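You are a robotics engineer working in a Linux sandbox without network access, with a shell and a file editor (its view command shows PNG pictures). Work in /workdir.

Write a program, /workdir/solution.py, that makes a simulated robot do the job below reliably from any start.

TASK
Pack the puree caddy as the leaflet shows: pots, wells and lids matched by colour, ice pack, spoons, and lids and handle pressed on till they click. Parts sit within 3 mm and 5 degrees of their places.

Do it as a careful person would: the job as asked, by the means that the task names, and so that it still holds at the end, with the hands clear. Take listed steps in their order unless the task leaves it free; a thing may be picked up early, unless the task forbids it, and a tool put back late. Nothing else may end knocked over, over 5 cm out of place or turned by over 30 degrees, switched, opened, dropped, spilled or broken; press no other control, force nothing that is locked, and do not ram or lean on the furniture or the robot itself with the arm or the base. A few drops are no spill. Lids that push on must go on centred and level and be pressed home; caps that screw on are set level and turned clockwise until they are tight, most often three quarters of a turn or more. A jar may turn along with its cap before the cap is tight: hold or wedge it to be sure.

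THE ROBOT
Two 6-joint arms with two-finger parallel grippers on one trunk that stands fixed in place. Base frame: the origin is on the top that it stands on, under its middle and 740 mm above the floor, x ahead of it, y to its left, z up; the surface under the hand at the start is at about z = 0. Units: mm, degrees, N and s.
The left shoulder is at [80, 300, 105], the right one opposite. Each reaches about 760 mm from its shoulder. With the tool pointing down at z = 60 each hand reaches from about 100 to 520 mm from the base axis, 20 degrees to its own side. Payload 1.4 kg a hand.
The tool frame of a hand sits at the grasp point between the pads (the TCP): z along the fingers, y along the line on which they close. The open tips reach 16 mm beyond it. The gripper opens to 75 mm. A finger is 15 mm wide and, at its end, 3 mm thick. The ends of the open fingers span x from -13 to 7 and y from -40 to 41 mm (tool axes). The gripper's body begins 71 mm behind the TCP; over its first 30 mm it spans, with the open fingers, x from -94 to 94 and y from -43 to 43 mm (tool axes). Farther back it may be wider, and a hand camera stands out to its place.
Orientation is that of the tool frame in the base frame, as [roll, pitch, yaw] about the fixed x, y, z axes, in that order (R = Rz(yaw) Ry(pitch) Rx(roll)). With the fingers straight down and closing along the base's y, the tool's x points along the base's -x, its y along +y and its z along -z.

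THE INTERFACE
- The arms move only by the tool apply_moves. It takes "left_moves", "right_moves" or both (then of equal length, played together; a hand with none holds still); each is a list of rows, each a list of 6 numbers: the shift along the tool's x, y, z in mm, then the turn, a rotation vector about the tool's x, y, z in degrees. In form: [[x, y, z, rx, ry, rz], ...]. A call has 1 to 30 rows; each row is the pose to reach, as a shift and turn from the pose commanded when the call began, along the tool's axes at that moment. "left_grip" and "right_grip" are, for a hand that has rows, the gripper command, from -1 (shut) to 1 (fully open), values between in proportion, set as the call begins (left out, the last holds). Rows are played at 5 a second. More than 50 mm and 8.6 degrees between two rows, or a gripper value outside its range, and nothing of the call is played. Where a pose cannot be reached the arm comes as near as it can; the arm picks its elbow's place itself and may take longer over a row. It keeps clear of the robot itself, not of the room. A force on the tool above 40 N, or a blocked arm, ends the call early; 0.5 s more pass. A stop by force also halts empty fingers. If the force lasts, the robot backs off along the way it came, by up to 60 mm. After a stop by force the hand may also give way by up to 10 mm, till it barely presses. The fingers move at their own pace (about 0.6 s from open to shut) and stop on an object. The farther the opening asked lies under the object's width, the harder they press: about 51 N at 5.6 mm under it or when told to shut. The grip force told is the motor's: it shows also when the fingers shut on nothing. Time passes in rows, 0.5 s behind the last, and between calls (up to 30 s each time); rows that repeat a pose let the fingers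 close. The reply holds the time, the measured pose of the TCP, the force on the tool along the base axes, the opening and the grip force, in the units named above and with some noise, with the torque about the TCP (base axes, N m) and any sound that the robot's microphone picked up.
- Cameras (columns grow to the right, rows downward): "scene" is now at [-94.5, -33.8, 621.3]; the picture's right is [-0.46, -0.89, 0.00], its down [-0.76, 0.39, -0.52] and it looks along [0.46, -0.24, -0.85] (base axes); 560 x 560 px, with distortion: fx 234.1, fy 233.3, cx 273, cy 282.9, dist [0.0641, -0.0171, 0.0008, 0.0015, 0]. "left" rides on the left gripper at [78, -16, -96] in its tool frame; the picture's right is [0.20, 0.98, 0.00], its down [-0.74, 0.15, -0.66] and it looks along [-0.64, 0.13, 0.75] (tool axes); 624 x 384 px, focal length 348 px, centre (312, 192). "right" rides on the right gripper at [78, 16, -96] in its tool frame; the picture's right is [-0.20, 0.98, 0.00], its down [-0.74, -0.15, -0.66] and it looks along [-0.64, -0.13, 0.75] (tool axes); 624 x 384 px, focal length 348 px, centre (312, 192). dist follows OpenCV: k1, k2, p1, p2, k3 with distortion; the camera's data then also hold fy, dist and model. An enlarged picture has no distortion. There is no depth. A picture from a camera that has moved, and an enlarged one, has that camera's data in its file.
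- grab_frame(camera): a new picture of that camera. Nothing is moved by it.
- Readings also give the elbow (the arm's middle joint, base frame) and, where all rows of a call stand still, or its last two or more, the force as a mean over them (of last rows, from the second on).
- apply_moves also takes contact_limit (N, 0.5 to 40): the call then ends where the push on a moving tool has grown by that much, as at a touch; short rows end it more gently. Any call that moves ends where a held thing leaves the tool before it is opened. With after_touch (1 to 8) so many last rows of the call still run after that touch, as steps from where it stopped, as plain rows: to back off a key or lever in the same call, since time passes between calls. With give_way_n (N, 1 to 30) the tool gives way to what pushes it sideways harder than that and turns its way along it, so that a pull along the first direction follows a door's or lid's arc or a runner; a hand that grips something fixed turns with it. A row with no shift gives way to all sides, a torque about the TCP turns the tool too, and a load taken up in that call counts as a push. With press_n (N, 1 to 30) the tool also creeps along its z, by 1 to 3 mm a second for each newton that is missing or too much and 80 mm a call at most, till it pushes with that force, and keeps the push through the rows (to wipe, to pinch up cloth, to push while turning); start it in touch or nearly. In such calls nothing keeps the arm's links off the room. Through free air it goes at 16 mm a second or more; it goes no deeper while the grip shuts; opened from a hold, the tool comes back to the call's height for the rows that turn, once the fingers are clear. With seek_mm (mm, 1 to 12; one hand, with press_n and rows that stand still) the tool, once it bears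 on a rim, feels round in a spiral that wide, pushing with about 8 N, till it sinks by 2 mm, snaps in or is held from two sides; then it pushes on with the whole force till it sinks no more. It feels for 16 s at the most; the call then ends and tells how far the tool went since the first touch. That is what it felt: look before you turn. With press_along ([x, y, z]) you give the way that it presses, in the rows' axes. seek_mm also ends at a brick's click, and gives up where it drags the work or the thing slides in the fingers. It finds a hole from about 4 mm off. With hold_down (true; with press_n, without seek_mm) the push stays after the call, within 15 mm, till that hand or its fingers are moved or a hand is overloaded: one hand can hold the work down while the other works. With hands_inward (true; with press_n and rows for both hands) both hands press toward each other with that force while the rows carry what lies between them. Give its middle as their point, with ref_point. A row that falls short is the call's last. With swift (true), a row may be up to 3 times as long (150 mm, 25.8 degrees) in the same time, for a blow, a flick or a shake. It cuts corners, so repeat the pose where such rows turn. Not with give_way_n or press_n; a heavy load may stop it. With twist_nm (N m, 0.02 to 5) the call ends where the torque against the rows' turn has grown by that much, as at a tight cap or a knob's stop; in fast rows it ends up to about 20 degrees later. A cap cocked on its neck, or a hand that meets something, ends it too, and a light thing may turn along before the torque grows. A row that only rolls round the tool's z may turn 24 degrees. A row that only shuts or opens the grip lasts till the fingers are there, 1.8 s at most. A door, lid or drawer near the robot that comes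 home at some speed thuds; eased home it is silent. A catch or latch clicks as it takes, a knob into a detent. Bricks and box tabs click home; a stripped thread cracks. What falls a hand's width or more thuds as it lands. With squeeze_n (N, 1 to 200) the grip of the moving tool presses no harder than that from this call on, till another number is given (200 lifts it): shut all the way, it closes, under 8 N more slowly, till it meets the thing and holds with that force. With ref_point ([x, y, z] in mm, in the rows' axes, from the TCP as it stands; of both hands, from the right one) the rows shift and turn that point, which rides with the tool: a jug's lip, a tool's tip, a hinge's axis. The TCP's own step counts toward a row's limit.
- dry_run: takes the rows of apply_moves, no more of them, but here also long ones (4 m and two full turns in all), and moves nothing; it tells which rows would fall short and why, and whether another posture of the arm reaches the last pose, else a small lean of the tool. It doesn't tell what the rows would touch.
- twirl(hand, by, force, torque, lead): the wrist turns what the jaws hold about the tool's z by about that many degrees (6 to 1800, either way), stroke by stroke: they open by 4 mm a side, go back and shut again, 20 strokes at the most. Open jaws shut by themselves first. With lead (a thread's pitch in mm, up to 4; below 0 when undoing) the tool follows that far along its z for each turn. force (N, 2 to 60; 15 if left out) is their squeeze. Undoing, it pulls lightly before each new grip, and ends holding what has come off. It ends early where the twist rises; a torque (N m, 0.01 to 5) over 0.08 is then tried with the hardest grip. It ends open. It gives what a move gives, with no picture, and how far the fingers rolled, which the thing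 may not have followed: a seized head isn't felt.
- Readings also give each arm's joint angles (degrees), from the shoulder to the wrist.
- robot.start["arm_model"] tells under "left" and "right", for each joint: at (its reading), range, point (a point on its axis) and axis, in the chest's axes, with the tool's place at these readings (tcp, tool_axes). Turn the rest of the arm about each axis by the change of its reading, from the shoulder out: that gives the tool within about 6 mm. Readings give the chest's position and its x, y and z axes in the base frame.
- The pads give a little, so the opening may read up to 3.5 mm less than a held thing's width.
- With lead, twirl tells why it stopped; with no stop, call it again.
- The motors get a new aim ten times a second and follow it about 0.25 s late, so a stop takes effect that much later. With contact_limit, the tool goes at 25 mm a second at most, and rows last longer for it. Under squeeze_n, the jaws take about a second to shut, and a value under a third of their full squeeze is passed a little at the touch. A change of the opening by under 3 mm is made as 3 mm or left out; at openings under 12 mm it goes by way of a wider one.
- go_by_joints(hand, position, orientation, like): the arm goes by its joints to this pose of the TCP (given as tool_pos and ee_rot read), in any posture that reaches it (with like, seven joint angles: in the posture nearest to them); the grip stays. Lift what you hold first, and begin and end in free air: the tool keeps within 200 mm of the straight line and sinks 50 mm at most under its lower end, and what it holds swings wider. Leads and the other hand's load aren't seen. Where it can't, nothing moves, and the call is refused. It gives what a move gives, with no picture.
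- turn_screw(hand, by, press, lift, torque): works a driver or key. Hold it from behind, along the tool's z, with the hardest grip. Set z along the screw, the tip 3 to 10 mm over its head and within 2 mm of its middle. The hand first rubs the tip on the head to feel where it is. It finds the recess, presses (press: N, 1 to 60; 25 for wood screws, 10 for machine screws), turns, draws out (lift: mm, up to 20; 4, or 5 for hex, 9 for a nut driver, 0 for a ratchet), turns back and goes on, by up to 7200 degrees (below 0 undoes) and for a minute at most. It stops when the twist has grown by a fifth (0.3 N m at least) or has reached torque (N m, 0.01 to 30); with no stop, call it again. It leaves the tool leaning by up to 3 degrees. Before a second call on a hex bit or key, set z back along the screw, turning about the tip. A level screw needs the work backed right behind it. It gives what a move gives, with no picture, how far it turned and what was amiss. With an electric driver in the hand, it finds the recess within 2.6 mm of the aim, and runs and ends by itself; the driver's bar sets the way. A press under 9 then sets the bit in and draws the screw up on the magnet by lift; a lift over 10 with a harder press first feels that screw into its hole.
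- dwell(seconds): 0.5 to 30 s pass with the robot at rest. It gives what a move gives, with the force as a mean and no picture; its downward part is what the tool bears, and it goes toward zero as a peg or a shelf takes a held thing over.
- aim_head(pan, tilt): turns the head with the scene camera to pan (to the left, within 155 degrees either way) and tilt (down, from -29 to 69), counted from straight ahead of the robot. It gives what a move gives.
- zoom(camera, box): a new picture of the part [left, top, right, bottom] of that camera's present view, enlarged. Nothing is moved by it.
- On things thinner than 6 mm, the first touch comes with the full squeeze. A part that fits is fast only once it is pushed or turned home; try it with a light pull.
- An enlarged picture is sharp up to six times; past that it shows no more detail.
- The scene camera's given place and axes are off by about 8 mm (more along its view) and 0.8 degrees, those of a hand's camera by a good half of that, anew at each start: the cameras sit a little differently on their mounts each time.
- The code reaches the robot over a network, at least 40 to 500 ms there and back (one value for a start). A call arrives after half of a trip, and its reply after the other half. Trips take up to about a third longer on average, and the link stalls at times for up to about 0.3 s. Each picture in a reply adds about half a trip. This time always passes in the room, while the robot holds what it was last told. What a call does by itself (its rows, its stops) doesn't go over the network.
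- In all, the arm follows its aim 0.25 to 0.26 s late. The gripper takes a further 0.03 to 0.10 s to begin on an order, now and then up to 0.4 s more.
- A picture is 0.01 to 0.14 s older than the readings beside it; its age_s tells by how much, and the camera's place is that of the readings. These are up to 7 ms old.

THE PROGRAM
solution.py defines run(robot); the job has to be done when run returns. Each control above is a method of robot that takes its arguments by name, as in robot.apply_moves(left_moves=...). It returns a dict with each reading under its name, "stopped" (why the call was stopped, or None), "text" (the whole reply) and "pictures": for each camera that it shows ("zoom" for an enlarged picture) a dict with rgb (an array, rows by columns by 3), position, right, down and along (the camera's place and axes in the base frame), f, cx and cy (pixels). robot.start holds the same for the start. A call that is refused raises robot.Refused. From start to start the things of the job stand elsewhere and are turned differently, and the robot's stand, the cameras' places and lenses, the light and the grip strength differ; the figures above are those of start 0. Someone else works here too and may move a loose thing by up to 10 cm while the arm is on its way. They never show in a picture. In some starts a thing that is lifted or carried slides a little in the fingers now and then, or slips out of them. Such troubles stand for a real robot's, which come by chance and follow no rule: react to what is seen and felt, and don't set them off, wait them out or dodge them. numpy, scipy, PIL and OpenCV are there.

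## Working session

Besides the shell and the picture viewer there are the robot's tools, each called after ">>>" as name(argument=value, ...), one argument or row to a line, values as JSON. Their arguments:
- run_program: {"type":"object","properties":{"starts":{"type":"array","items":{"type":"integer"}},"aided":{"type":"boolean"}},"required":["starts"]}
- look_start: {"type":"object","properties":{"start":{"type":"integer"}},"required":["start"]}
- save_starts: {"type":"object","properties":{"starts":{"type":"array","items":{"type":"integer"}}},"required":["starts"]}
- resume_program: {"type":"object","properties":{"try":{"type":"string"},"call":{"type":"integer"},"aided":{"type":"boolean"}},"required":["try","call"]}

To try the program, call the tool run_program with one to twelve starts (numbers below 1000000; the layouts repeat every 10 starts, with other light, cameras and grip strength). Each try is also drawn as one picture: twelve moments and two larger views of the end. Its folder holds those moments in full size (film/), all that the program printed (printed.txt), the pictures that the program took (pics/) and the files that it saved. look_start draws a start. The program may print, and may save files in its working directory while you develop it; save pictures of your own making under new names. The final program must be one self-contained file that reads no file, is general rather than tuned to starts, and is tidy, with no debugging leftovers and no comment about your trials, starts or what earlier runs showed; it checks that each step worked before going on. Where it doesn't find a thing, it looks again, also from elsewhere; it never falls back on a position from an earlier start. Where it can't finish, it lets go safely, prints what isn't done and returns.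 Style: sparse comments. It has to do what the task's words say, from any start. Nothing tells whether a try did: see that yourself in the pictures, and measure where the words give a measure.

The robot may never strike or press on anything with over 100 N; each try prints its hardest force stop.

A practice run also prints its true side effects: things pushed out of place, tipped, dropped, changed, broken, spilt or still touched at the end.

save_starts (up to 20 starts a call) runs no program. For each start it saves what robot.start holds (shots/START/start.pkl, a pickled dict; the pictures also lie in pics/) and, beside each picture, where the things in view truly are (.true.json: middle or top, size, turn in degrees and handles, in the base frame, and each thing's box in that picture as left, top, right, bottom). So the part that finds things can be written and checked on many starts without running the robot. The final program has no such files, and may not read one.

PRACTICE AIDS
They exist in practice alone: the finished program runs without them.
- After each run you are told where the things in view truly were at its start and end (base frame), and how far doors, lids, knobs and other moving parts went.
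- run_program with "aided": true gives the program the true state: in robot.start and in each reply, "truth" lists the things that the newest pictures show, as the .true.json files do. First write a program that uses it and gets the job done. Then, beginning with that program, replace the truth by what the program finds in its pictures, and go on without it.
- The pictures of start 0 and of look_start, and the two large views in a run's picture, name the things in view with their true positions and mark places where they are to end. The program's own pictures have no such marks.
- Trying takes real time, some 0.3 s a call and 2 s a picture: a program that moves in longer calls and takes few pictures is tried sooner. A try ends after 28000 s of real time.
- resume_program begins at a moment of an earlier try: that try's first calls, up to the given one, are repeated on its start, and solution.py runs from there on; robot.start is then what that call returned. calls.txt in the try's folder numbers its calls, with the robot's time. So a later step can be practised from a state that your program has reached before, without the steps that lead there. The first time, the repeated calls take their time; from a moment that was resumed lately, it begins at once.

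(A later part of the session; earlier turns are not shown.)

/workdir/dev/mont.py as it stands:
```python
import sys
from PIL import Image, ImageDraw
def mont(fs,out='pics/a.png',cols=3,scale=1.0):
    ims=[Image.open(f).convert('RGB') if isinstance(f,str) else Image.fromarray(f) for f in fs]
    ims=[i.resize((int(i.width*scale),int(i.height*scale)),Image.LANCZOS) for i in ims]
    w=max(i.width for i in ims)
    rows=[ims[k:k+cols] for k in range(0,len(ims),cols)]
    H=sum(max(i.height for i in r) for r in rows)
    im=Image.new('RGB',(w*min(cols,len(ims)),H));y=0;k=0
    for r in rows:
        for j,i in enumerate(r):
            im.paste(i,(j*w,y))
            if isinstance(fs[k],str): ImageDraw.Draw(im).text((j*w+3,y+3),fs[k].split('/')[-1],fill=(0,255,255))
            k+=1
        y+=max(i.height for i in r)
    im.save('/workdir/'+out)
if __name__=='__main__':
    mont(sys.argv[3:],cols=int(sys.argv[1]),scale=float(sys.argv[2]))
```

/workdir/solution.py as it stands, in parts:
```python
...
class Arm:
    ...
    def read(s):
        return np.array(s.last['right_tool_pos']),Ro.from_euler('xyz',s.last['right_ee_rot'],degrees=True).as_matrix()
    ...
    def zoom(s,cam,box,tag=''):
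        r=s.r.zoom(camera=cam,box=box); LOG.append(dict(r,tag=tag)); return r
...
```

```bash
cd /workdir; mkdir -p src; cat > src/a_geometry.py <<'E'
"""Packs the puree caddy with the right arm: pots, lids, ice pack, spoons, handle.

The arm and both cameras are first calibrated on the caddy's coloured rings. Each part is then
measured by fitting its outline to pictures: where it stands, in the fingers, and in its place.
Lengths are in mm and angles in degrees; poses are 4x4 matrices in a frame level with the table.
"""
import itertools

import cv2
import numpy as np
from numpy.linalg import inv, norm
from scipy.ndimage import gaussian_filter1d
from scipy.optimize import least_squares
from scipy.spatial.transform import Rotation

UP = np.array([0.0, 0.0, 1.0])


class Trouble(Exception):
    """A step did not work."""


# ---------------------------------------------------------------- geometry

def rot(vector):
    return cv2.Rodrigues(np.radians(np.asarray(vector, float)))[0]


def rotvec(R):
    return Rotation.from_matrix(R).as_rotvec(degrees=True)


def pose(p=(0, 0, 0), R=np.eye(3)):
    T = np.eye(4)
    T[:3, :3], T[:3, 3] = R, p
    return T


def upright(p, yaw=0.0):
    return pose(p, rot(UP * yaw))


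def apply(T, points):
    return np.asarray(points, float) @ T[:3, :3].T + T[:3, 3]


def nudge(T, x):
    """T shifted by x[:3] and turned about its own origin by x[3:], both in the outer axes."""
    return pose(T[:3, 3] + x[:3], rot(x[3:]) @ T[:3, :3])


def gap(A, B):
    """The nudge that takes A to B."""
    return np.r_[B[:3, 3] - A[:3, 3], rotvec(B[:3, :3] @ A[:3, :3].T)]


def raised(T, height):
    return pose(UP * height) @ T


def yaw_of(T):
    return np.degrees(np.arctan2(T[1, 0], T[0, 0]))


def tilt_of(T):
    return np.degrees(np.arccos(np.clip(T[2, 2], -1, 1)))


def wrap(angle, period=360.0):
    return (angle + period / 2) % period - period / 2


def hand_pose(p, yaw, lean=0.0):
    """Fingers down, the camera looking along yaw, the tips leaning that way too."""
    return pose(p, rot(UP * yaw) @ rot([0, -lean, 0]) @ np.diag([-1.0, 1, -1]))


def circle(radius, z=0.0, count=48):
    a = np.linspace(0, 2 * np.pi, count, endpoint=False)
    return np.c_[radius * np.cos(a), radius * np.sin(a), np.full(count, z)]


E
cat > src/b_arm.py <<'E'
# ---------------------------------------------------------------- the arm

class Kinematics:
    """The right arm's joints, and how far the true hand lies from where it is read."""

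    # Base height and tilt, offsets of joints 2-6, their sag per N m, the camera's mount.
    PRIOR = np.array([0, 0.2, -1.1] + [0] * 5 + [0.06, 0.03, 0.5, 0.7, 0.3] + [0] * 6, float)
    SPREAD = np.array([8, 0.5, 0.6, 1, 1, 2, 2, 2.5] + [0.05, 0.08, 0.25, 0.3, 0.3] + [4] * 3 + [0.6] * 3)
    WEIGHTS = 9.81e-3 * np.array([1.3, 1.0, 0.4, 0.4, 0.7])

    def __init__(self, start):
        model = start["arm_model"]["right"]
        chest = pose(start["chest position"], np.array(start["chest axes"]).T)
        self.used = [i for i, axis in enumerate(model["axis"]) if any(axis)]
        axes = np.array(model["axis"])[self.used] @ chest[:3, :3].T
        self.axes = axes / norm(axes, axis=1, keepdims=True)
        self.points = apply(chest, np.array(model["point"])[self.used])
        self.at = np.array(model["at"])[self.used]
        self.low, self.high = np.array(model["range"])[self.used].T
        self.home = chest @ pose(model["tcp"], Rotation.from_matrix(np.array(model["tool_axes"]).T).as_matrix())
        self.base = self.points[0]
        self.values = self.PRIOR.copy()

    def chain(self, q):
        T, axes, points = np.eye(4), [], []
        for axis, point, angle in zip(self.axes, self.points, q - self.at):
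            axes.append(T[:3, :3] @ axis)
            points.append(apply(T, point))
            R = rot(axis * angle)
            T = T @ pose(point - R @ point, R)
        return T @ self.home, np.array(axes), np.array(points)

    def jacobian(self, q):
        T, axes, points = self.chain(q)
        return T, np.vstack([np.radians(np.cross(axes, T[:3, 3] - points)).T, axes.T])

    def error(self, q, values=None):
        """The transform from a read pose to the true one."""
        v = self.values if values is None else values
        T, axes, p = self.chain(q)
        masses = np.array([(p[1] + p[2]) / 2, (p[2] + p[3]) / 2, p[4], p[5], apply(T, [0, 0, -90])])
        torque = np.array([np.cross(self.WEIGHTS[i:] @ (masses[i:] - p[i + 1]), -UP) @ axes[i + 1] for i in range(5)])
        bent = self.chain(q + np.r_[0, v[3:8] + v[8:13] * torque])[0]
        pivot = pose(self.base + [220, 60, 0])
        return pivot @ pose(UP * v[0], rot([v[1], v[2], 0])) @ inv(pivot) @ bent @ inv(T)

    def mount(self, values=None):
        v = self.values if values is None else values
        return pose(v[13:16], rot(v[16:19]))

    def solve(self, T):
        """Joint readings that put the true hand at T, or None; joint limits are not applied."""
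        towards = np.degrees(np.arctan2(*(T[:3, 3] - self.base)[1::-1]))
        q = np.array([towards, 10, 100, 65, 90, wrap(towards - yaw_of(T) - 180)])
        target = T
        for i in range(30):
            now, J = self.jacobian(q)
            miss = gap(now, target)
            if norm(miss) < 0.02:
                if target is not T:
                    return q
                target = inv(self.error(q)) @ T
                continue
            step = np.linalg.solve(J.T @ J + 1e-3 * np.eye(6), J.T @ miss)
            q = q + step * min(1, 25 / abs(step).max())
        return None

    def margin(self, T):
        """Degrees left to the nearest joint limit with the hand at T."""
        q = self.solve(T)
        if q is None:
            return -90.0
        return min((q - self.low).min(), (self.high - q).min(), q[2] - 28)


class Arm:
    """Moves the right hand to true poses."""

    def __init__(self, robot):
        self.robot = robot
        self.kin = Kinematics(robot.start)
        self.take(robot.start)
        self.command = self.read

    def take(self, reply):
        self.reply = reply
        R = Rotation.from_euler("xyz", reply["right_ee_rot"], degrees=True).as_matrix()
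        self.read = pose(reply["right_tool_pos"], R)
        self.q = np.array(reply["right_joint angles"])[self.kin.used]
        self.width = reply["right_width"]
        self.force = np.array(reply.get("right_mean force", reply["right_wrist_force"]))

    @property
    def pose(self):
        return self.kin.error(self.q) @ self.read

    def as_read(self, T):
        q = self.kin.solve(T)
        return inv(self.kin.error(self.q if q is None else q)) @ T

    def play(self, commands, width=None, **options):
        """Plays commanded poses; returns why it stopped early, or None."""
        if width is not None:
            options["right_grip"] = float(np.clip(width / 37.5 - 1, -1, 1))
        for i in range(0, len(commands), 30):
            steps = [inv(self.command) @ C for C in commands[i:i + 30]]
            rows = [[float(x) for x in np.r_[S[:3, 3], rotvec(S[:3, :3])]] for S in steps]
            self.take(self.robot.apply_moves(right_moves=rows, **options))
            if self.reply["stopped"]:
                self.command = self.read
                return self.reply["stopped"]
            self.command = commands[i:i + 30][-1]
        return None

    def move(self, *targets, speed=150, **options):
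        """Straight lines through the targets, easing in and out."""
        knots = [self.command] + [self.as_read(T) for T in targets]
        legs = [gap(A, B) for A, B in zip(knots, knots[1:])]
        rows = np.array([max(norm(d[:3]) / (speed / 5), norm(d[3:]) / 6.5, 1e-3) for d in legs])
        ends = np.cumsum(rows)
        count = int(np.ceil(ends[-1])) + (ends[-1] > 1.5)
        pace = np.ones(count)
        pace[[0, -1]] = 0.5
        commands = []
        for s in np.cumsum(pace) / pace.sum() * ends[-1]:
            i = min(np.searchsorted(ends, s), len(legs) - 1)
            commands.append(nudge(knots[i], legs[i] * (1 - (ends[i] - s) / rows[i])))
        return self.play(commands, **options)

    def settle(self, T, tolerance=0.6, point=(0, 0, 0), tries=10):
        """Works the trailing joints onto T, judged at a point that rides with the hand."""
        ride = pose(point)
        for _ in range(tries):
            miss = gap(self.pose @ ride, T @ ride)
            if norm(miss[:3] * [1, 1, 0.6]) < tolerance and norm(miss[3:]) < tolerance + 0.3:
                return True
            miss[:3] *= 0.75 * min(1, 6 / norm(miss[:3]))
            miss[3:] *= 0.5 * min(1, 4 / norm(miss[3:]))
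            self.play([nudge(self.command @ ride, miss) @ inv(ride)] * 2)
        return False

    def grip(self, width, **options):
        self.play([self.command] * 5, width=width, **options)


E
cat > src/c_vision.py <<'E'
# ---------------------------------------------------------------- pictures

class View:
    """A picture and the pose of its camera."""

    def __init__(self, picture, fix=np.eye(4), mount=np.eye(4)):
        self.rgb = picture["rgb"].astype(np.float32)
        axes = np.array([picture["right"], picture["down"], picture["along"]]).T
        self.given = pose(picture["position"], Rotation.from_matrix(axes).as_matrix())
        self.T = fix @ self.given @ mount
        self.f, self.centre = picture["f"], np.array([picture["cx"], picture["cy"]])
        self.size = np.array(self.rgb.shape[1::-1])

    def project(self, points, T=None):
        T = self.T if T is None else T
        c = (np.asarray(points) - T[:3, 3]) @ T[:3, :3]
        return self.f * c[..., :2] / np.maximum(c[..., 2:], 1.0) + self.centre

    def on_plane(self, pixel, z):
        ray = self.T[:3, :3] @ np.r_[(pixel - self.centre) / self.f, 1]
        return self.T[:3, 3] + ray * (z - self.T[2, 3]) / min(ray[2], -1e-3)

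    def sample(self, pixels):
        """Colours at a grid of pixels; NaN outside the picture."""
        uv = (pixels - 0.5).astype(np.float32)
        return cv2.remap(self.rgb, uv[..., 0], uv[..., 1], cv2.INTER_LINEAR, borderValue=(np.nan,) * 3)

    def colours(self, points, T=None):
        return self.sample(self.project(points, T))


E
cat > src/d_caddy.py <<'E'
# ---------------------------------------------------------------- the caddy

DECK = 30.0
WELLS = np.array([[-42, 50, 0], [42, 50, 0], [-42, -50, 0], [42, -50, 0]], float)
RING = 29.5
HUES = {"orange": (1, -0.3, -0.7), "green": (-0.3, 1, -0.7), "purple": (0.3, -1, 0.7), "yellow": (0.6, 0.4, -1)}
BARE = np.array([[[x, y, 0] for x in (-104, -92, -80, 0, 80) for y in (-72, -60, -32, -22, 22, 32, 60, 72)]], float)


def match_caddy(view, near, reach, turn):
    """Coarse pose of the caddy's deck within reach and turn of a guess, and how well it matches."""
    step = 2.0

    def grid(half):
        x, y = np.meshgrid(np.arange(-half[0], half[0] + 1, step), np.arange(-half[1], half[1] + 1, step))
        return np.dstack([x, y, 0 * x])

    g = grid((128, 94))
    template = (abs(g[..., 0]) < 118) & (abs(g[..., 1]) < 85) & ~((abs(g[..., 0]) < 56) & (abs(g[..., 1]) < 11))
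    for well in WELLS:
        template &= norm(g - well, axis=2) > RING
    template = cv2.GaussianBlur(template.astype(np.float32), (0, 0), 1)
    area = grid((128 + reach, 94 + reach))
    best = (-1, near)
    for angle in np.arange(-turn, turn + 1, 2.0):
        T = nudge(near, np.r_[0, 0, 0, 0, 0, angle])
        c = view.colours(apply(T, area))
        seen = ~np.isnan(c[..., 0])
        if seen.sum() < 2000:
            continue
        pale = np.minimum(c[..., 0], c[..., 2]) - 0.3 * abs(c[..., 0] - c[..., 1])
        pale = np.where(seen, pale, pale[seen].mean()).astype(np.float32)
        _, score, _, (i, j) = cv2.minMaxLoc(cv2.matchTemplate(pale, template, cv2.TM_CCOEFF_NORMED))
        if score > best[0]:
            best = (score, T @ pose([i * step - reach, j * step - reach, 0]))
    return best


def deck_colour(view, caddy):
    c = view.colours(apply(caddy, BARE))[0]
    c = c[~np.isnan(c[:, 0])]
    if len(c) < 6:
        raise Trouble("the caddy is out of view")
    return np.median(c[c[:, 2] >= np.percentile(c[:, 2], 60)], axis=0)


def ring_colours(view, caddy):
    """The colour of each well's ring."""
    white = deck_colour(view, caddy)
    scores = []
    for well in WELLS:
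        c = view.colours(apply(caddy, well + np.array([circle(r) for r in np.arange(24, 35, 0.5)]))) / white
        chroma = np.nan_to_num(c - c.mean(2, keepdims=True))
        tint = np.median(chroma[norm(chroma, axis=2).argmax(0), np.arange(48)], axis=0)
        scores.append({name: tint @ hue / norm(hue) / (norm(tint) + 1e-6) for name, hue in HUES.items()})
    return max(itertools.permutations(HUES), key=lambda names: sum(s[n] for s, n in zip(scores, names)))


def ring_points(view, caddy, colours, reach):
    """Model points on the rings, the pixels where they show, and the rings' normals there."""
    white = deck_colour(view, caddy)
    out = circle(1.0)
    radii = RING + np.arange(-reach - 3, reach + 3.01, 0.25)
    window = np.arange(25)
    points, pixels, normals = [], [], []
    for well, colour in zip(WELLS, colours):
        tint = view.colours(apply(caddy, well + out[:, None] * radii[:, None])) / white @ HUES[colour]
        tint = gaussian_filter1d(tint, 2, axis=1)
        ridge = tint[:, 12:-12] - np.maximum(tint[:, :-24], tint[:, 24:])
        for i in np.flatnonzero(ridge.max(1) > 0.12):
            j = ridge[i].argmax()
            weight = np.clip(tint[i, j + window] - tint[i, j + 12] + 0.6 * ridge[i, j], 0, None)
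            at = well + out[i] * (weight @ radii[j + window] / weight.sum())
            a, b = view.project(apply(caddy, [at, at + 0.1 * np.cross(UP, out[i])]))
            points.append(well + out[i] * RING)
            pixels.append(a)
            normals.append(np.array([b[1] - a[1], a[0] - b[0]]) / norm(b - a))
    return np.array(points), np.array(pixels), np.array(normals)


def fit_rings(view, caddy, colours, free=range(6), least=70):
    """The caddy's pose that puts its rings where the view shows them, or None."""
    basis = np.eye(6)[list(free)]
    for reach in (6, 4, 2.5, 2):
        points, pixels, normals = ring_points(view, caddy, colours, reach)
        if len(points) < least:
            return None
        fit = least_squares(lambda x: ((view.project(apply(nudge(caddy, x @ basis), points)) - pixels) * normals).sum(1),
                            np.zeros(len(basis)), loss="cauchy", f_scale=reach / 6)
        caddy = nudge(caddy, fit.x @ basis)
    scale = view.f / norm(caddy[:3, 3] - view.T[:3, 3])
    return caddy if (abs(fit.fun) < 0.5 * max(scale, 1)).sum() >= least else None


E
cat > src/e_job.py <<'E'
# ---------------------------------------------------------------- the job

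class Job:
    def __init__(self, robot):
        self.robot = robot
        self.arm = Arm(robot)
        self.kin = self.arm.kin
        self.scene = robot.start["pictures"]["scene"]
        self.scene_fix = np.eye(4)
        self.caddy = None

    # -- looking

    def hand_view(self, box=None):
        if box is None:
            picture = self.robot.grab_frame(camera="right")["pictures"]["right"]
        else:
            picture = self.robot.zoom(camera="right", box=box)["pictures"]["zoom"]
        return View(picture, self.kin.error(self.arm.q), self.kin.mount())

    def scene_view(self, centre, radius):
        """An enlarged picture of what lies within radius of a point."""
        wide = View(self.scene, self.scene_fix)
        half = np.clip(wide.f * radius / norm(centre - wide.T[:3, 3]), 47, 270)
        middle = np.clip(wide.project(centre), half, wide.size - half)
        box = [int(v) for v in np.r_[middle - half, middle + half]]
        return View(self.robot.zoom(camera="scene", box=box)["pictures"]["zoom"], self.scene_fix)

    # -- calibration

    def calibrate(self):
        arm, kin = self.arm, self.kin
        ahead = upright([290, -240, DECK], -90)
        score, caddy = match_caddy(self.scene_view(ahead[:3, 3], 400), ahead, 220, 40)
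        scene = self.scene_view(caddy[:3, 3], 150)
        score, caddy = match_caddy(scene, caddy, 16, 4)
        self.colours = ring_colours(scene, caddy)
        in_scene = fit_rings(scene, caddy, self.colours)
        if in_scene is None:
            raise Trouble("the caddy was not found")
        records = []
        # Hand's place from the caddy's middle, height, yaw and lean.
        tour = [(-80, -140, 130, 50, 0), (10, -120, 110, 85, 0), (10, -110, 95, 90, 18), (-60, -80, 80, 45, -8),
                (-80, 0, 145, 0, 0), (-60, 0, 70, 0, -12), (-70, 0, 90, 0, 20), (-30, 40, 85, -40, 0),
                (45, 40, 90, -85, -10), (45, -40, 90, 95, 0), (0, -30, 100, 60, 15), (-40, 100, 120, -45, 15),
                (40, 140, 125, -65, 0), (10, 90, 135, -70, 20), (-50, 0, 100, 0, 0)]
        middle = caddy[:3, 3] * [1, 1, 0]
        for x, y, z, yaw, lean in tour:
            T = hand_pose(middle + [x, y, z], yaw, lean)
            if kin.margin(T) < 0:
                continue
            arm.move(T)
            view = self.hand_view()
            seen = fit_rings(view, match_caddy(view, caddy, 30, 6)[1], self.colours)
            if seen is not None:
                records.append((arm.q, view.given, inv(view.T) @ seen))
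                if len(records) in (1, 3, 6, 9):
                    caddy, _ = self.fit_arm(records, caddy)
        self.caddy, misses = self.fit_arm(records, caddy)
        self.scene_fix = self.caddy @ inv(in_scene)
        self.misses, self.records = misses, records

    def fit_arm(self, records, caddy):
        """Fits the arm's errors and the caddy's place to the caddy's poses as the hand camera saw them."""
        kin = self.kin
        noise = np.array([0.35, 0.35, 0.35, 0.12, 0.12, 0.12])

        def misses(x):
            T = upright([x[0], x[1], DECK], x[2])
            return np.array([gap(T, kin.error(q, x[3:]) @ given @ kin.mount(x[3:]) @ seen) for q, given, seen in records])

        start = np.r_[caddy[:2, 3], yaw_of(caddy), kin.values]
        x = least_squares(lambda x: np.r_[(misses(x) / noise).ravel(), (x[3:] - kin.PRIOR) / kin.SPREAD,
                                          (x[:3] - start[:3]) / [8, 8, 1.5]], start, method="lm", max_nfev=150).x
        kin.values = x[3:]
        return upright([x[0], x[1], DECK], x[2]), misses(x)


E
cat > dev/hooks.py <<'E'
import pickle as _pk, traceback as _tb
_OUT=[]
_VIEWS=[]
def note(*a):
    _OUT.append(' '.join(np.array2string(x,precision=2,suppress_small=True,max_line_width=200) if isinstance(x,np.ndarray) else ('%.2f'%x if isinstance(x,float) else str(x)) for x in a))
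def keep(view,tag,**kw):
    _VIEWS.append(dict(png=cv2.imencode('.png',view.rgb.astype(np.uint8),[16,1])[1],T=view.T,given=view.given,f=view.f,centre=view.centre,tag=tag,**kw))
def dump():
    open('notes.txt','w').write('\n'.join(_OUT)+'\n'); _pk.dump(_VIEWS,open('views.pkl','wb'))
def truth(robot,name):
    return [t for t in robot.start['truth'] if name in t['name']]
E
cat > dev/exp1.py <<'E'
def run(robot):
    try:
        j=Job(robot); j.calibrate(); arm=j.arm
        note(j.colours,j.caddy[:3,3],yaw_of(j.caddy),len(j.misses),j.misses.std(0),abs(j.misses).max(0)); note(j.kin.values); note(gap(np.eye(4),j.scene_fix))
        tr=robot.start['truth']; tr=tr['things'] if isinstance(tr,dict) else tr
        tr={t['name']+('2' if i and tr[i-1]['name']==t['name'] else ''):t for i,t in enumerate(tr)}
        tc=tr['puree caddy']; W=j.caddy@inv(upright(tc['centre'][:2]+[30],tc['yaw']))
        at=lambda n: apply(W,tr[n]['centre'])
        def shots(tag,T,zoom=None):
            m=j.kin.margin(T)
            note(tag,'margin',m)
            if m<0: return
            arm.move(T); v=j.hand_view(); keep(v,tag,hand=arm.pose,W=W,tr=tr,width=arm.width)
            if zoom is not None:
                c=np.clip(v.project(zoom),[130,80],[494,304]); keep(j.hand_view([int(x) for x in np.r_[c-[130,80],c+[130,80]]]),tag+'z',hand=arm.pose,W=W,tr=tr,width=arm.width)
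        for n,r in (('right caddy parts board',130),('caddy handle',100),('ice pack',90),('pea puree pot',90),('banana puree pot',90),('carrot puree pot',90)): keep(j.scene_view(at(n),r),'s '+n,W=W,tr=tr)
        for n in ('pea puree pot','banana puree pot','carrot puree pot','plum puree pot'):
            p=at(n); az=np.degrees(np.arctan2(p[1]+300,p[0]-60))
            shots(n,hand_pose([p[0],p[1],105],az,20),p+[0,0,10])
        p=at('ice pack')
        shots('ice a',hand_pose([p[0]-60,p[1]-40,115],20,30),p)
        shots('ice b',hand_pose([p[0]-20,p[1]-50,115],70,35),p)
        arm.move(hand_pose([280,-150,140],0,10),hand_pose([240,-380,120],-20,0))
        for n in ('purple pot lid','orange pot lid','yellow pot lid','green pot lid'):
            p=at(n)
            shots(n,hand_pose([p[0]-10,p[1],65],-30,0),p)
        p=at('feeding spoon')
        shots('spoon a',hand_pose([p[0]-90,p[1],110],0,10),p)
        shots('spoon b',hand_pose([p[0]-70,p[1]-40,140],0,20),p)
        shots('spoon c',hand_pose([p[0]-90,p[1]-40,110],0,35),p+[0,0,30])
        shots('spoon d',hand_pose([p[0]-50,p[1]+90,140],-60,20),p+[20,0,0])
        shots('spoon e',hand_pose([p[0]+10,p[1]+110,150],-85,25),p+[20,0,0])
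        arm.move(hand_pose([280,-250,150],0,10),hand_pose([250,-50,130],45,10))
        for n,r in (('right caddy parts board',130),('caddy handle',100)): keep(j.scene_view(at(n),r),'s '+n,W=W,tr=tr)
    except Exception: note(_tb.format_exc())
    dump()
E
cat > dev/build.sh <<'E'
#!/bin/bash
cd /workdir; cat src/[a-y]_*.py dev/hooks.py "$@" > solution.py; python3 -m py_compile solution.py
E
chmod +x dev/build.sh; dev/build.sh dev/exp1.py
```

```text
(no output)
```

>>> run_program(
  starts=[1,9],
  aided=true,
)

```text
start 1: the program ran to its end; ended at 76 s after 87 calls; force stops 1, the hardest at 59 N; side effects: none; picture: runs/007_start1/film.png
truly, at the start (base frame, mm): puree caddy middle [279.0, -237.0, 15.0], turned -95.0 degrees; carrot puree pot middle [330.0, 59.0, 39.0], turned -112.0 degrees; pea puree pot middle [250.0, -41.0, 39.0], turned -92.0 degrees; plum puree pot middle [335.0, -37.0, 39.0], turned -72.0 degrees; banana puree pot middle [245.0, 55.0, 39.0], turned -52.0 degrees; ice pack middle [432.0, 16.0, 35.0], turned -87.0 degrees; feeding spoon middle [395.0, -440.0, 71.0], turned -90.0 degrees; feeding spoon middle [395.0, -520.0, 71.0], turned -90.0 degrees; orange pot lid middle [240.0, -528.0, 15.0], turned -90.0 degrees; green pot lid middle [325.0, -432.0, 15.0], turned -90.0 degrees; purple pot lid middle [240.0, -432.0, 15.0], turned -90.0 degrees; yellow pot lid middle [325.0, -528.0, 15.0], turned -90.0 degrees; caddy handle middle [437.0, -480.0, 70.0], turned -90.0 degrees; right caddy parts board middle [325.0, -480.0, 17.0], turned -90.0 degrees; small laundry bin middle [305.0, -735.0, 38.0], turned -90.0 degrees; orange t-shirt middle [317.0, -742.0, 33.0], its own corners (two of the hem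, then the upper outer ends) [[262.0, -773.0, 6.0], [273.0, -707.0, 6.0], [298.0, -658.0, 8.0], [345.0, -766.0, 5.0]], the middle of its top edge [317.0, -680.0, 31.0], 21% lying open
truly, at the end (base frame, mm): puree caddy middle [279.0, -237.0, 15.0], turned -95.0 degrees; carrot puree pot middle [330.0, 59.0, 39.0], turned -112.0 degrees; pea puree pot middle [250.0, -41.0, 39.0], turned -92.0 degrees; plum puree pot middle [335.0, -37.0, 39.0], turned -72.0 degrees; banana puree pot middle [245.0, 55.0, 39.0], turned -52.0 degrees; ice pack middle [432.0, 16.0, 35.0], turned -87.0 degrees; feeding spoon middle [409.0, -418.0, 70.0], turned -90.0 degrees; green pot lid middle [338.0, -424.0, 15.0], turned -85.0 degrees; caddy handle middle [454.0, -463.0, 70.0], turned -86.0 degrees; left caddy parts board middle [332.0, 11.0, 7.0], turned -87.0 degrees; puree caddy leaflet middle [587.0, -229.0, 133.0], turned -90.0 degrees

start 9: the program ran to its end; ended at 112 s after 87 calls; force stops 1, the hardest at 54 N; side effects: none; picture: runs/007_start9/film.png
truly, at the start (base frame, mm): puree caddy middle [281.0, -231.0, 15.0], turned -87.0 degrees; carrot puree pot middle [332.0, 70.0, 39.0], turned -115.0 degrees; pea puree pot middle [247.0, -26.0, 39.0], turned -95.0 degrees; plum puree pot middle [332.0, -26.0, 39.0], turned -75.0 degrees; banana puree pot middle [247.0, 70.0, 39.0], turned -55.0 degrees; ice pack middle [432.0, 22.0, 35.0], turned -90.0 degrees; feeding spoon middle [382.0, -442.0, 71.0], turned -87.0 degrees; feeding spoon middle [386.0, -522.0, 71.0], turned -87.0 degrees; orange pot lid middle [232.0, -538.0, 15.0], turned -87.0 degrees; green pot lid middle [312.0, -438.0, 15.0], turned -87.0 degrees;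 purple pot lid middle [227.0, -442.0, 15.0], turned -87.0 degrees; yellow pot lid middle [317.0, -533.0, 15.0], turned -87.0 degrees; caddy handle middle [426.0, -479.0, 70.0], turned -87.0 degrees; right caddy parts board middle [314.0, -485.0, 17.0], turned -87.0 degrees; small laundry bin middle [305.0, -735.0, 38.0], turned -90.0 degrees; orange t-shirt middle [317.0, -742.0, 33.0], its own corners (two of the hem, then the upper outer ends) [[262.0, -773.0, 6.0], [273.0, -707.0, 6.0], [298.0, -658.0, 8.0], [345.0, -766.0, 5.0]], the middle of its top edge [317.0, -680.0, 31.0], 21% lying open
truly, at the end (base frame, mm): puree caddy middle [280.0, -231.0, 15.0], turned -87.0 degrees; carrot puree pot middle [332.0, 70.0, 39.0], turned -115.0 degrees; pea puree pot middle [274.0, -12.0, 39.0], turned -97.0 degrees; plum puree pot middle [332.0, -26.0, 39.0], turned -75.0 degrees; banana puree pot middle [247.0, 70.0, 39.0], turned -55.0 degrees; ice pack middle [432.0, 22.0, 35.0], turned -90.0 degrees; feeding spoon middle [390.0, -416.0, 70.0], turned -81.0 degrees; orange pot lid middle [247.0, -533.0, 15.0], turned -81.0 degrees; green pot lid middle [317.0, -426.0, 15.0], turned -81.0 degrees; caddy handle middle [437.0, -455.0, 70.0], turned -81.0 degrees; left caddy parts board middle [332.0, 22.0, 7.0], turned -90.0 degrees; puree caddy leaflet middle [601.0, -250.0, 133.0], turned -95.0 degrees; right caddy parts board middle [325.0, -473.0, 17.0], turned -81.0 degrees
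```

```bash
cd /workdir; cat runs/007*/notes.txt
```

```text
('orange', 'green', 'purple', 'yellow') [ 287.77 -239.88   30.  ] -94.92 15 [0.51 0.49 0.33 0.21 0.11 0.27] [0.91 1.15 0.92 0.44 0.22 0.64]
[ 2.55  0.11 -0.37  0.16 -0.18 -2.29  0.92 -0.56  0.02  0.07  0.56  0.61  0.11 -2.25  4.12 -2.05 -0.03 -0.62 -0.46]
[ 1.83 -1.34  4.54 -0.04  0.41 -0.56]
pea puree pot margin 35.21
banana puree pot margin 31.75
carrot puree pot margin 26.17
plum puree pot margin 32.97
ice a margin 40.99
ice b margin 41.42
purple pot lid margin 24.29
orange pot lid margin 22.23
yellow pot lid margin 17.07
green pot lid margin 21.80
spoon a margin 21.79
spoon b margin 23.30
spoon c margin 43.85
spoon d margin 19.20
spoon e margin 4.09
('orange', 'green', 'purple', 'yellow') [ 273.86 -230.07   30.  ] -87.68 15 [0.34 0.44 0.22 0.1  0.09 0.18] [0.63 1.07 0.44 0.17 0.21 0.35]
[ 0.3   0.13 -0.89  0.22 -0.4   1.64  0.81  5.13  0.04  0.09  0.52  0.6   0.16  3.44  4.39 -3.43  0.39 -0.4   0.03]
[ -6.21   4.04 -10.55  -0.02   0.02   0.26]
pea puree pot margin 37.91
banana puree pot margin 33.40
carrot puree pot margin 28.02
plum puree pot margin 35.87
ice a margin 43.49
ice b margin 45.53
purple pot lid margin 27.10
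orange pot lid margin 25.95
yellow pot lid margin 22.19
green pot lid margin 26.19
spoon a margin 24.69
spoon b margin 25.79
spoon c margin 43.70
spoon d margin 21.93
spoon e margin 8.73
```

```bash
cd /workdir; tail -n 16 runs/007_start9/calls.txt; cat > dev/lib.py <<'E'
import sys,glob,pickle,json
sys.path.insert(0,'/workdir/dev')
from mont import mont
exec(''.join(open(f).read() for f in sorted(glob.glob('/workdir/src/[a-y]_*.py'))))
np.set_printoptions(precision=2,suppress=True,linewidth=170)
def load(run):
    out=[]
    for d in pickle.load(open(f'/workdir/runs/{run}/views.pkl','rb')):
        v=View.__new__(View); v.__dict__.update(d); v.rgb=cv2.imdecode(d['png'],1).astype(np.float32); v.size=np.array(v.rgb.shape[1::-1]); out.append(v)
    return out
def u8(v,gain=1): return np.clip(v.rgb*gain,0,255).astype(np.uint8)
def draw(im,uv,col=(0,255,255),s=1):
    for p in np.asarray(uv).reshape(-1,2):
        if np.isfinite(p).all() and abs(p).max()<5000: cv2.circle(im,tuple(((p*s-.5)*16).astype(int).tolist()),14,col,-1,cv2.LINE_AA,4)
    return im
E
python3 -c "
import sys; sys.path.insert(0,'dev')
from lib import *
V=load('007_start9'); print([(i,v.tag) for i,v in enumerate(V)])
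mont([u8(V[i]) for i in (6,7,8,9,10,11,14,15,17)],cols=3,scale=0.9)
"
```

```text
72 92.2 s zoom
73 93.9 s apply_moves
74 94.3 s grab_frame
75 94.9 s zoom
76 96.8 s apply_moves
77 97.2 s grab_frame
78 97.8 s zoom
79 101.0 s apply_moves
80 101.4 s grab_frame
81 102.0 s zoom
82 104.1 s apply_moves
83 104.5 s grab_frame
84 105.2 s zoom
85 110.9 s apply_moves
86 111.3 s zoom
87 111.9 s zoom
[(0, 's right caddy parts board'), (1, 's caddy handle'), (2, 's ice pack'), (3, 's pea puree pot'), (4, 's banana puree pot'), (5, 's carrot puree pot'), (6, 'pea puree pot'), (7, 'pea puree potz'), (8, 'banana puree pot'), (9, 'banana puree potz'), (10, 'carrot puree pot'), (11, 'carrot puree potz'), (12, 'plum puree pot'), (13, 'plum puree potz'), (14, 'ice a'), (15, 'ice az'), (16, 'ice b'), (17, 'ice bz'), (18, 'purple pot lid'), (19, 'purple pot lidz'), (20, 'orange pot lid'), (21, 'orange pot lidz'), (22, 'yellow pot lid'), (23, 'yellow pot lidz'), (24, 'green pot lid'), (25, 'green pot lidz'), (26, 'spoon a'), (27, 'spoon az'), (28, 'spoon b'), (29, 'spoon bz'), (30, 'spoon c'), (31, 'spoon cz'), (32, 'spoon d'), (33, 'spoon dz'), (34, 'spoon e'), (35, 'spoon ez'), (36, 's right caddy parts board'), (37, 's caddy handle')]
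```

View /workdir/pics/a.png

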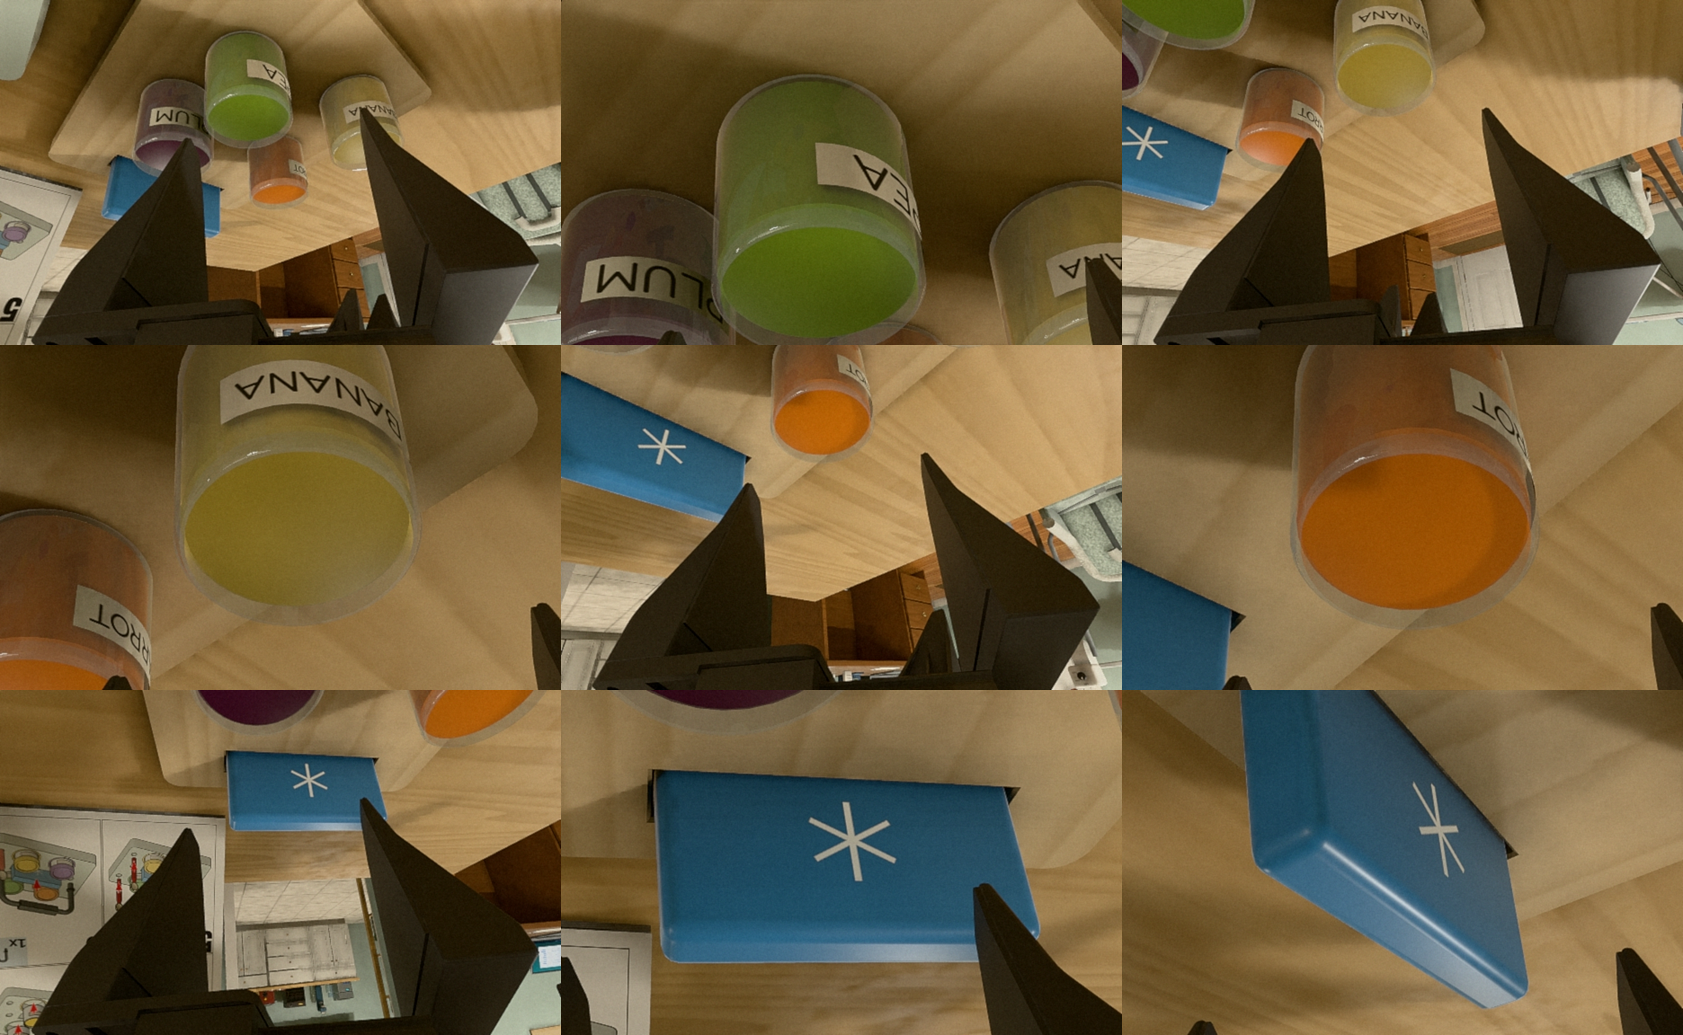

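```bash
cd /workdir; python3 -c "
import sys; sys.path.insert(0,'dev')
from lib import *
V=load('007_start9')
mont([u8(V[i]) for i in (18,19,21,22,23,26,28,30,31,32,34,33)],cols=3,scale=0.9)
mont([u8(V[i]) for i in (0,1,4)],cols=3,scale=1,out='pics/b.png')
for i in range(26,36,2): print(V[i].tag,V[i].hand[:3,3])
"
```

```text
spoon a [ 281.43 -442.83  110.02]
spoon b [ 298.12 -482.03  139.14]
spoon c [ 275.69 -481.22  109.03]
spoon d [ 322.1  -351.02  139.28]
spoon e [ 381.54 -330.91  146.99]
```

View /workdir/pics/a.png

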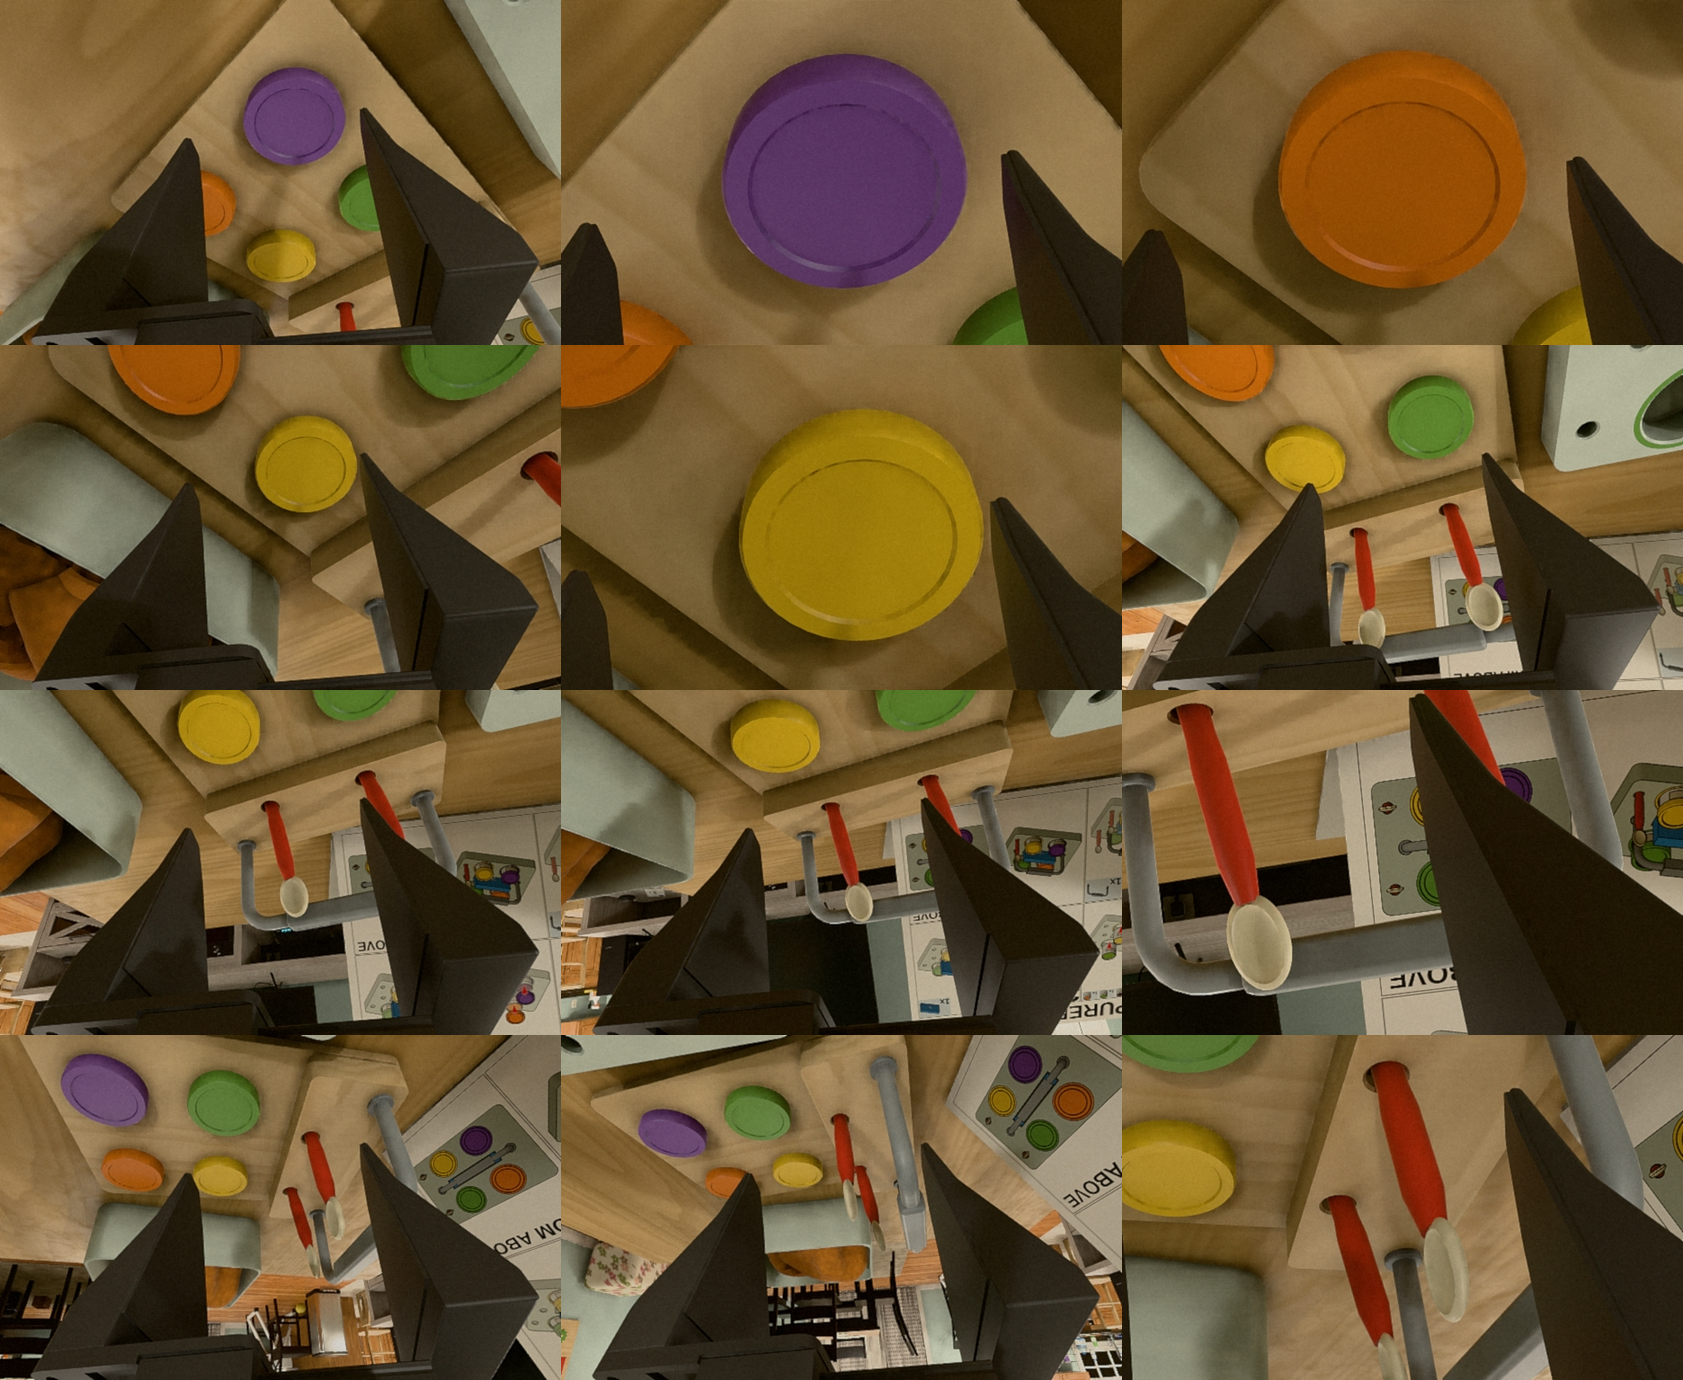

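View /workdir/pics/b.png

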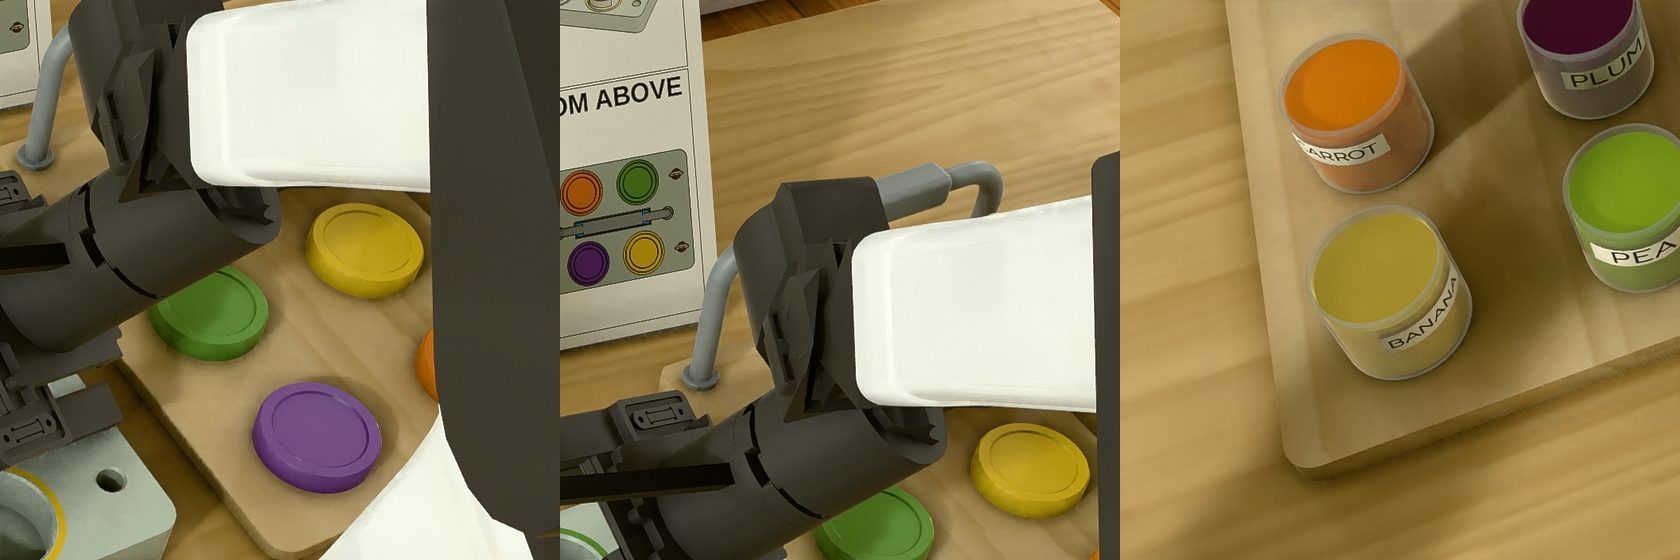

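```bash
cd /workdir; python3 - <<'E'
import re
s=open('src/b_arm.py').read()
s=s.replace("        return self.play(commands, **options)\n\n    def settle","        return self.play(commands + commands[-1:], **options)\n\n    def settle")
open('src/b_arm.py','w').write(s)
E
cat > dev/exp2.py <<'E'
def run(robot):
    try:
        j=Job(robot); j.calibrate(); arm=j.arm
        note(j.colours,j.caddy[:3,3],yaw_of(j.caddy),len(j.misses),j.misses.std(0),abs(j.misses).max(0)); note(j.kin.values); note(gap(np.eye(4),j.scene_fix))
        arm.move(hand_pose([280,-100,180],45,20))
        for width in (75,20):
          arm.grip(width)
          for p,yaw,lean in (([230,120,230],70,70),([330,0,200],45,40),([130,30,150],80,10)):
            for roll in range(-100,101,25)[::1 if lean!=40 else -1]:
                T=hand_pose(p,yaw,lean)@pose(R=rot([0,0,roll]))
                if j.kin.margin(T)<2: continue
                arm.move(T); keep(j.scene_view(apply(arm.pose,[-15,0,-60]),140),'g',hand=arm.pose,width=arm.width)
          arm.move(hand_pose([280,-100,180],45,20))
        note([t for t in robot.aim_head(pan=-15,tilt=40).get('truth',[]) if 'leaf' in t['name'] or 'board' in t['name']])
        note([t for t in robot.grab_frame(camera='scene').get('truth',[]) if 'leaf' in t['name'] or 'board' in t['name']])
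        note([t for t in robot.grab_frame(camera='right').get('truth',[]) if 'leaf' in t['name'] or 'board' in t['name']])
    except Exception: note(_tb.format_exc())
    dump()
E
dev/build.sh dev/exp2.py
```

```text
(no output)
```

>>> run_program(
  starts=[1],
  aided=true,
)

```text
start 1: the program ran to its end; ended at 164 s after 148 calls; force stops 1, the hardest at 57 N; side effects: none; picture: runs/008_start1/film.png
truly, at the start (base frame, mm): puree caddy middle [279.0, -237.0, 15.0], turned -95.0 degrees; carrot puree pot middle [330.0, 59.0, 39.0], turned -112.0 degrees; pea puree pot middle [250.0, -41.0, 39.0], turned -92.0 degrees; plum puree pot middle [335.0, -37.0, 39.0], turned -72.0 degrees; banana puree pot middle [245.0, 55.0, 39.0], turned -52.0 degrees; ice pack middle [432.0, 16.0, 35.0], turned -87.0 degrees; feeding spoon middle [395.0, -440.0, 71.0], turned -90.0 degrees; feeding spoon middle [395.0, -520.0, 71.0], turned -90.0 degrees; orange pot lid middle [240.0, -528.0, 15.0], turned -90.0 degrees; green pot lid middle [325.0, -432.0, 15.0], turned -90.0 degrees; purple pot lid middle [240.0, -432.0, 15.0], turned -90.0 degrees; yellow pot lid middle [325.0, -528.0, 15.0], turned -90.0 degrees; caddy handle middle [437.0, -480.0, 70.0], turned -90.0 degrees; right caddy parts board middle [325.0, -480.0, 17.0], turned -90.0 degrees; small laundry bin middle [305.0, -735.0, 38.0], turned -90.0 degrees; orange t-shirt middle [317.0, -742.0, 33.0], its own corners (two of the hem, then the upper outer ends) [[262.0, -773.0, 6.0], [273.0, -707.0, 6.0], [298.0, -658.0, 8.0], [345.0, -766.0, 5.0]], the middle of its top edge [317.0, -680.0, 31.0], 21% lying open
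truly, at the end (base frame, mm): puree caddy middle [279.0, -237.0, 15.0], turned -95.0 degrees; carrot puree pot middle [330.0, 59.0, 39.0], turned -112.0 degrees; pea puree pot middle [250.0, -41.0, 39.0], turned -92.0 degrees; plum puree pot middle [335.0, -37.0, 39.0], turned -72.0 degrees; banana puree pot middle [245.0, 55.0, 39.0], turned -52.0 degrees; ice pack middle [432.0, 16.0, 35.0], turned -87.0 degrees; feeding spoon middle [395.0, -440.0, 71.0], turned -90.0 degrees; green pot lid middle [325.0, -432.0, 15.0], turned -90.0 degrees; purple pot lid middle [240.0, -432.0, 15.0], turned -90.0 degrees; yellow pot lid middle [325.0, -528.0, 15.0], turned -90.0 degrees; caddy handle middle [437.0, -480.0, 70.0], turned -90.0 degrees; left caddy parts board middle [332.0, 11.0, 7.0], turned -87.0 degrees; puree caddy leaflet middle [587.0, -229.0, 133.0], turned -90.0 degrees; right caddy parts board middle [325.0, -480.0, 17.0], turned -90.0 degrees
```

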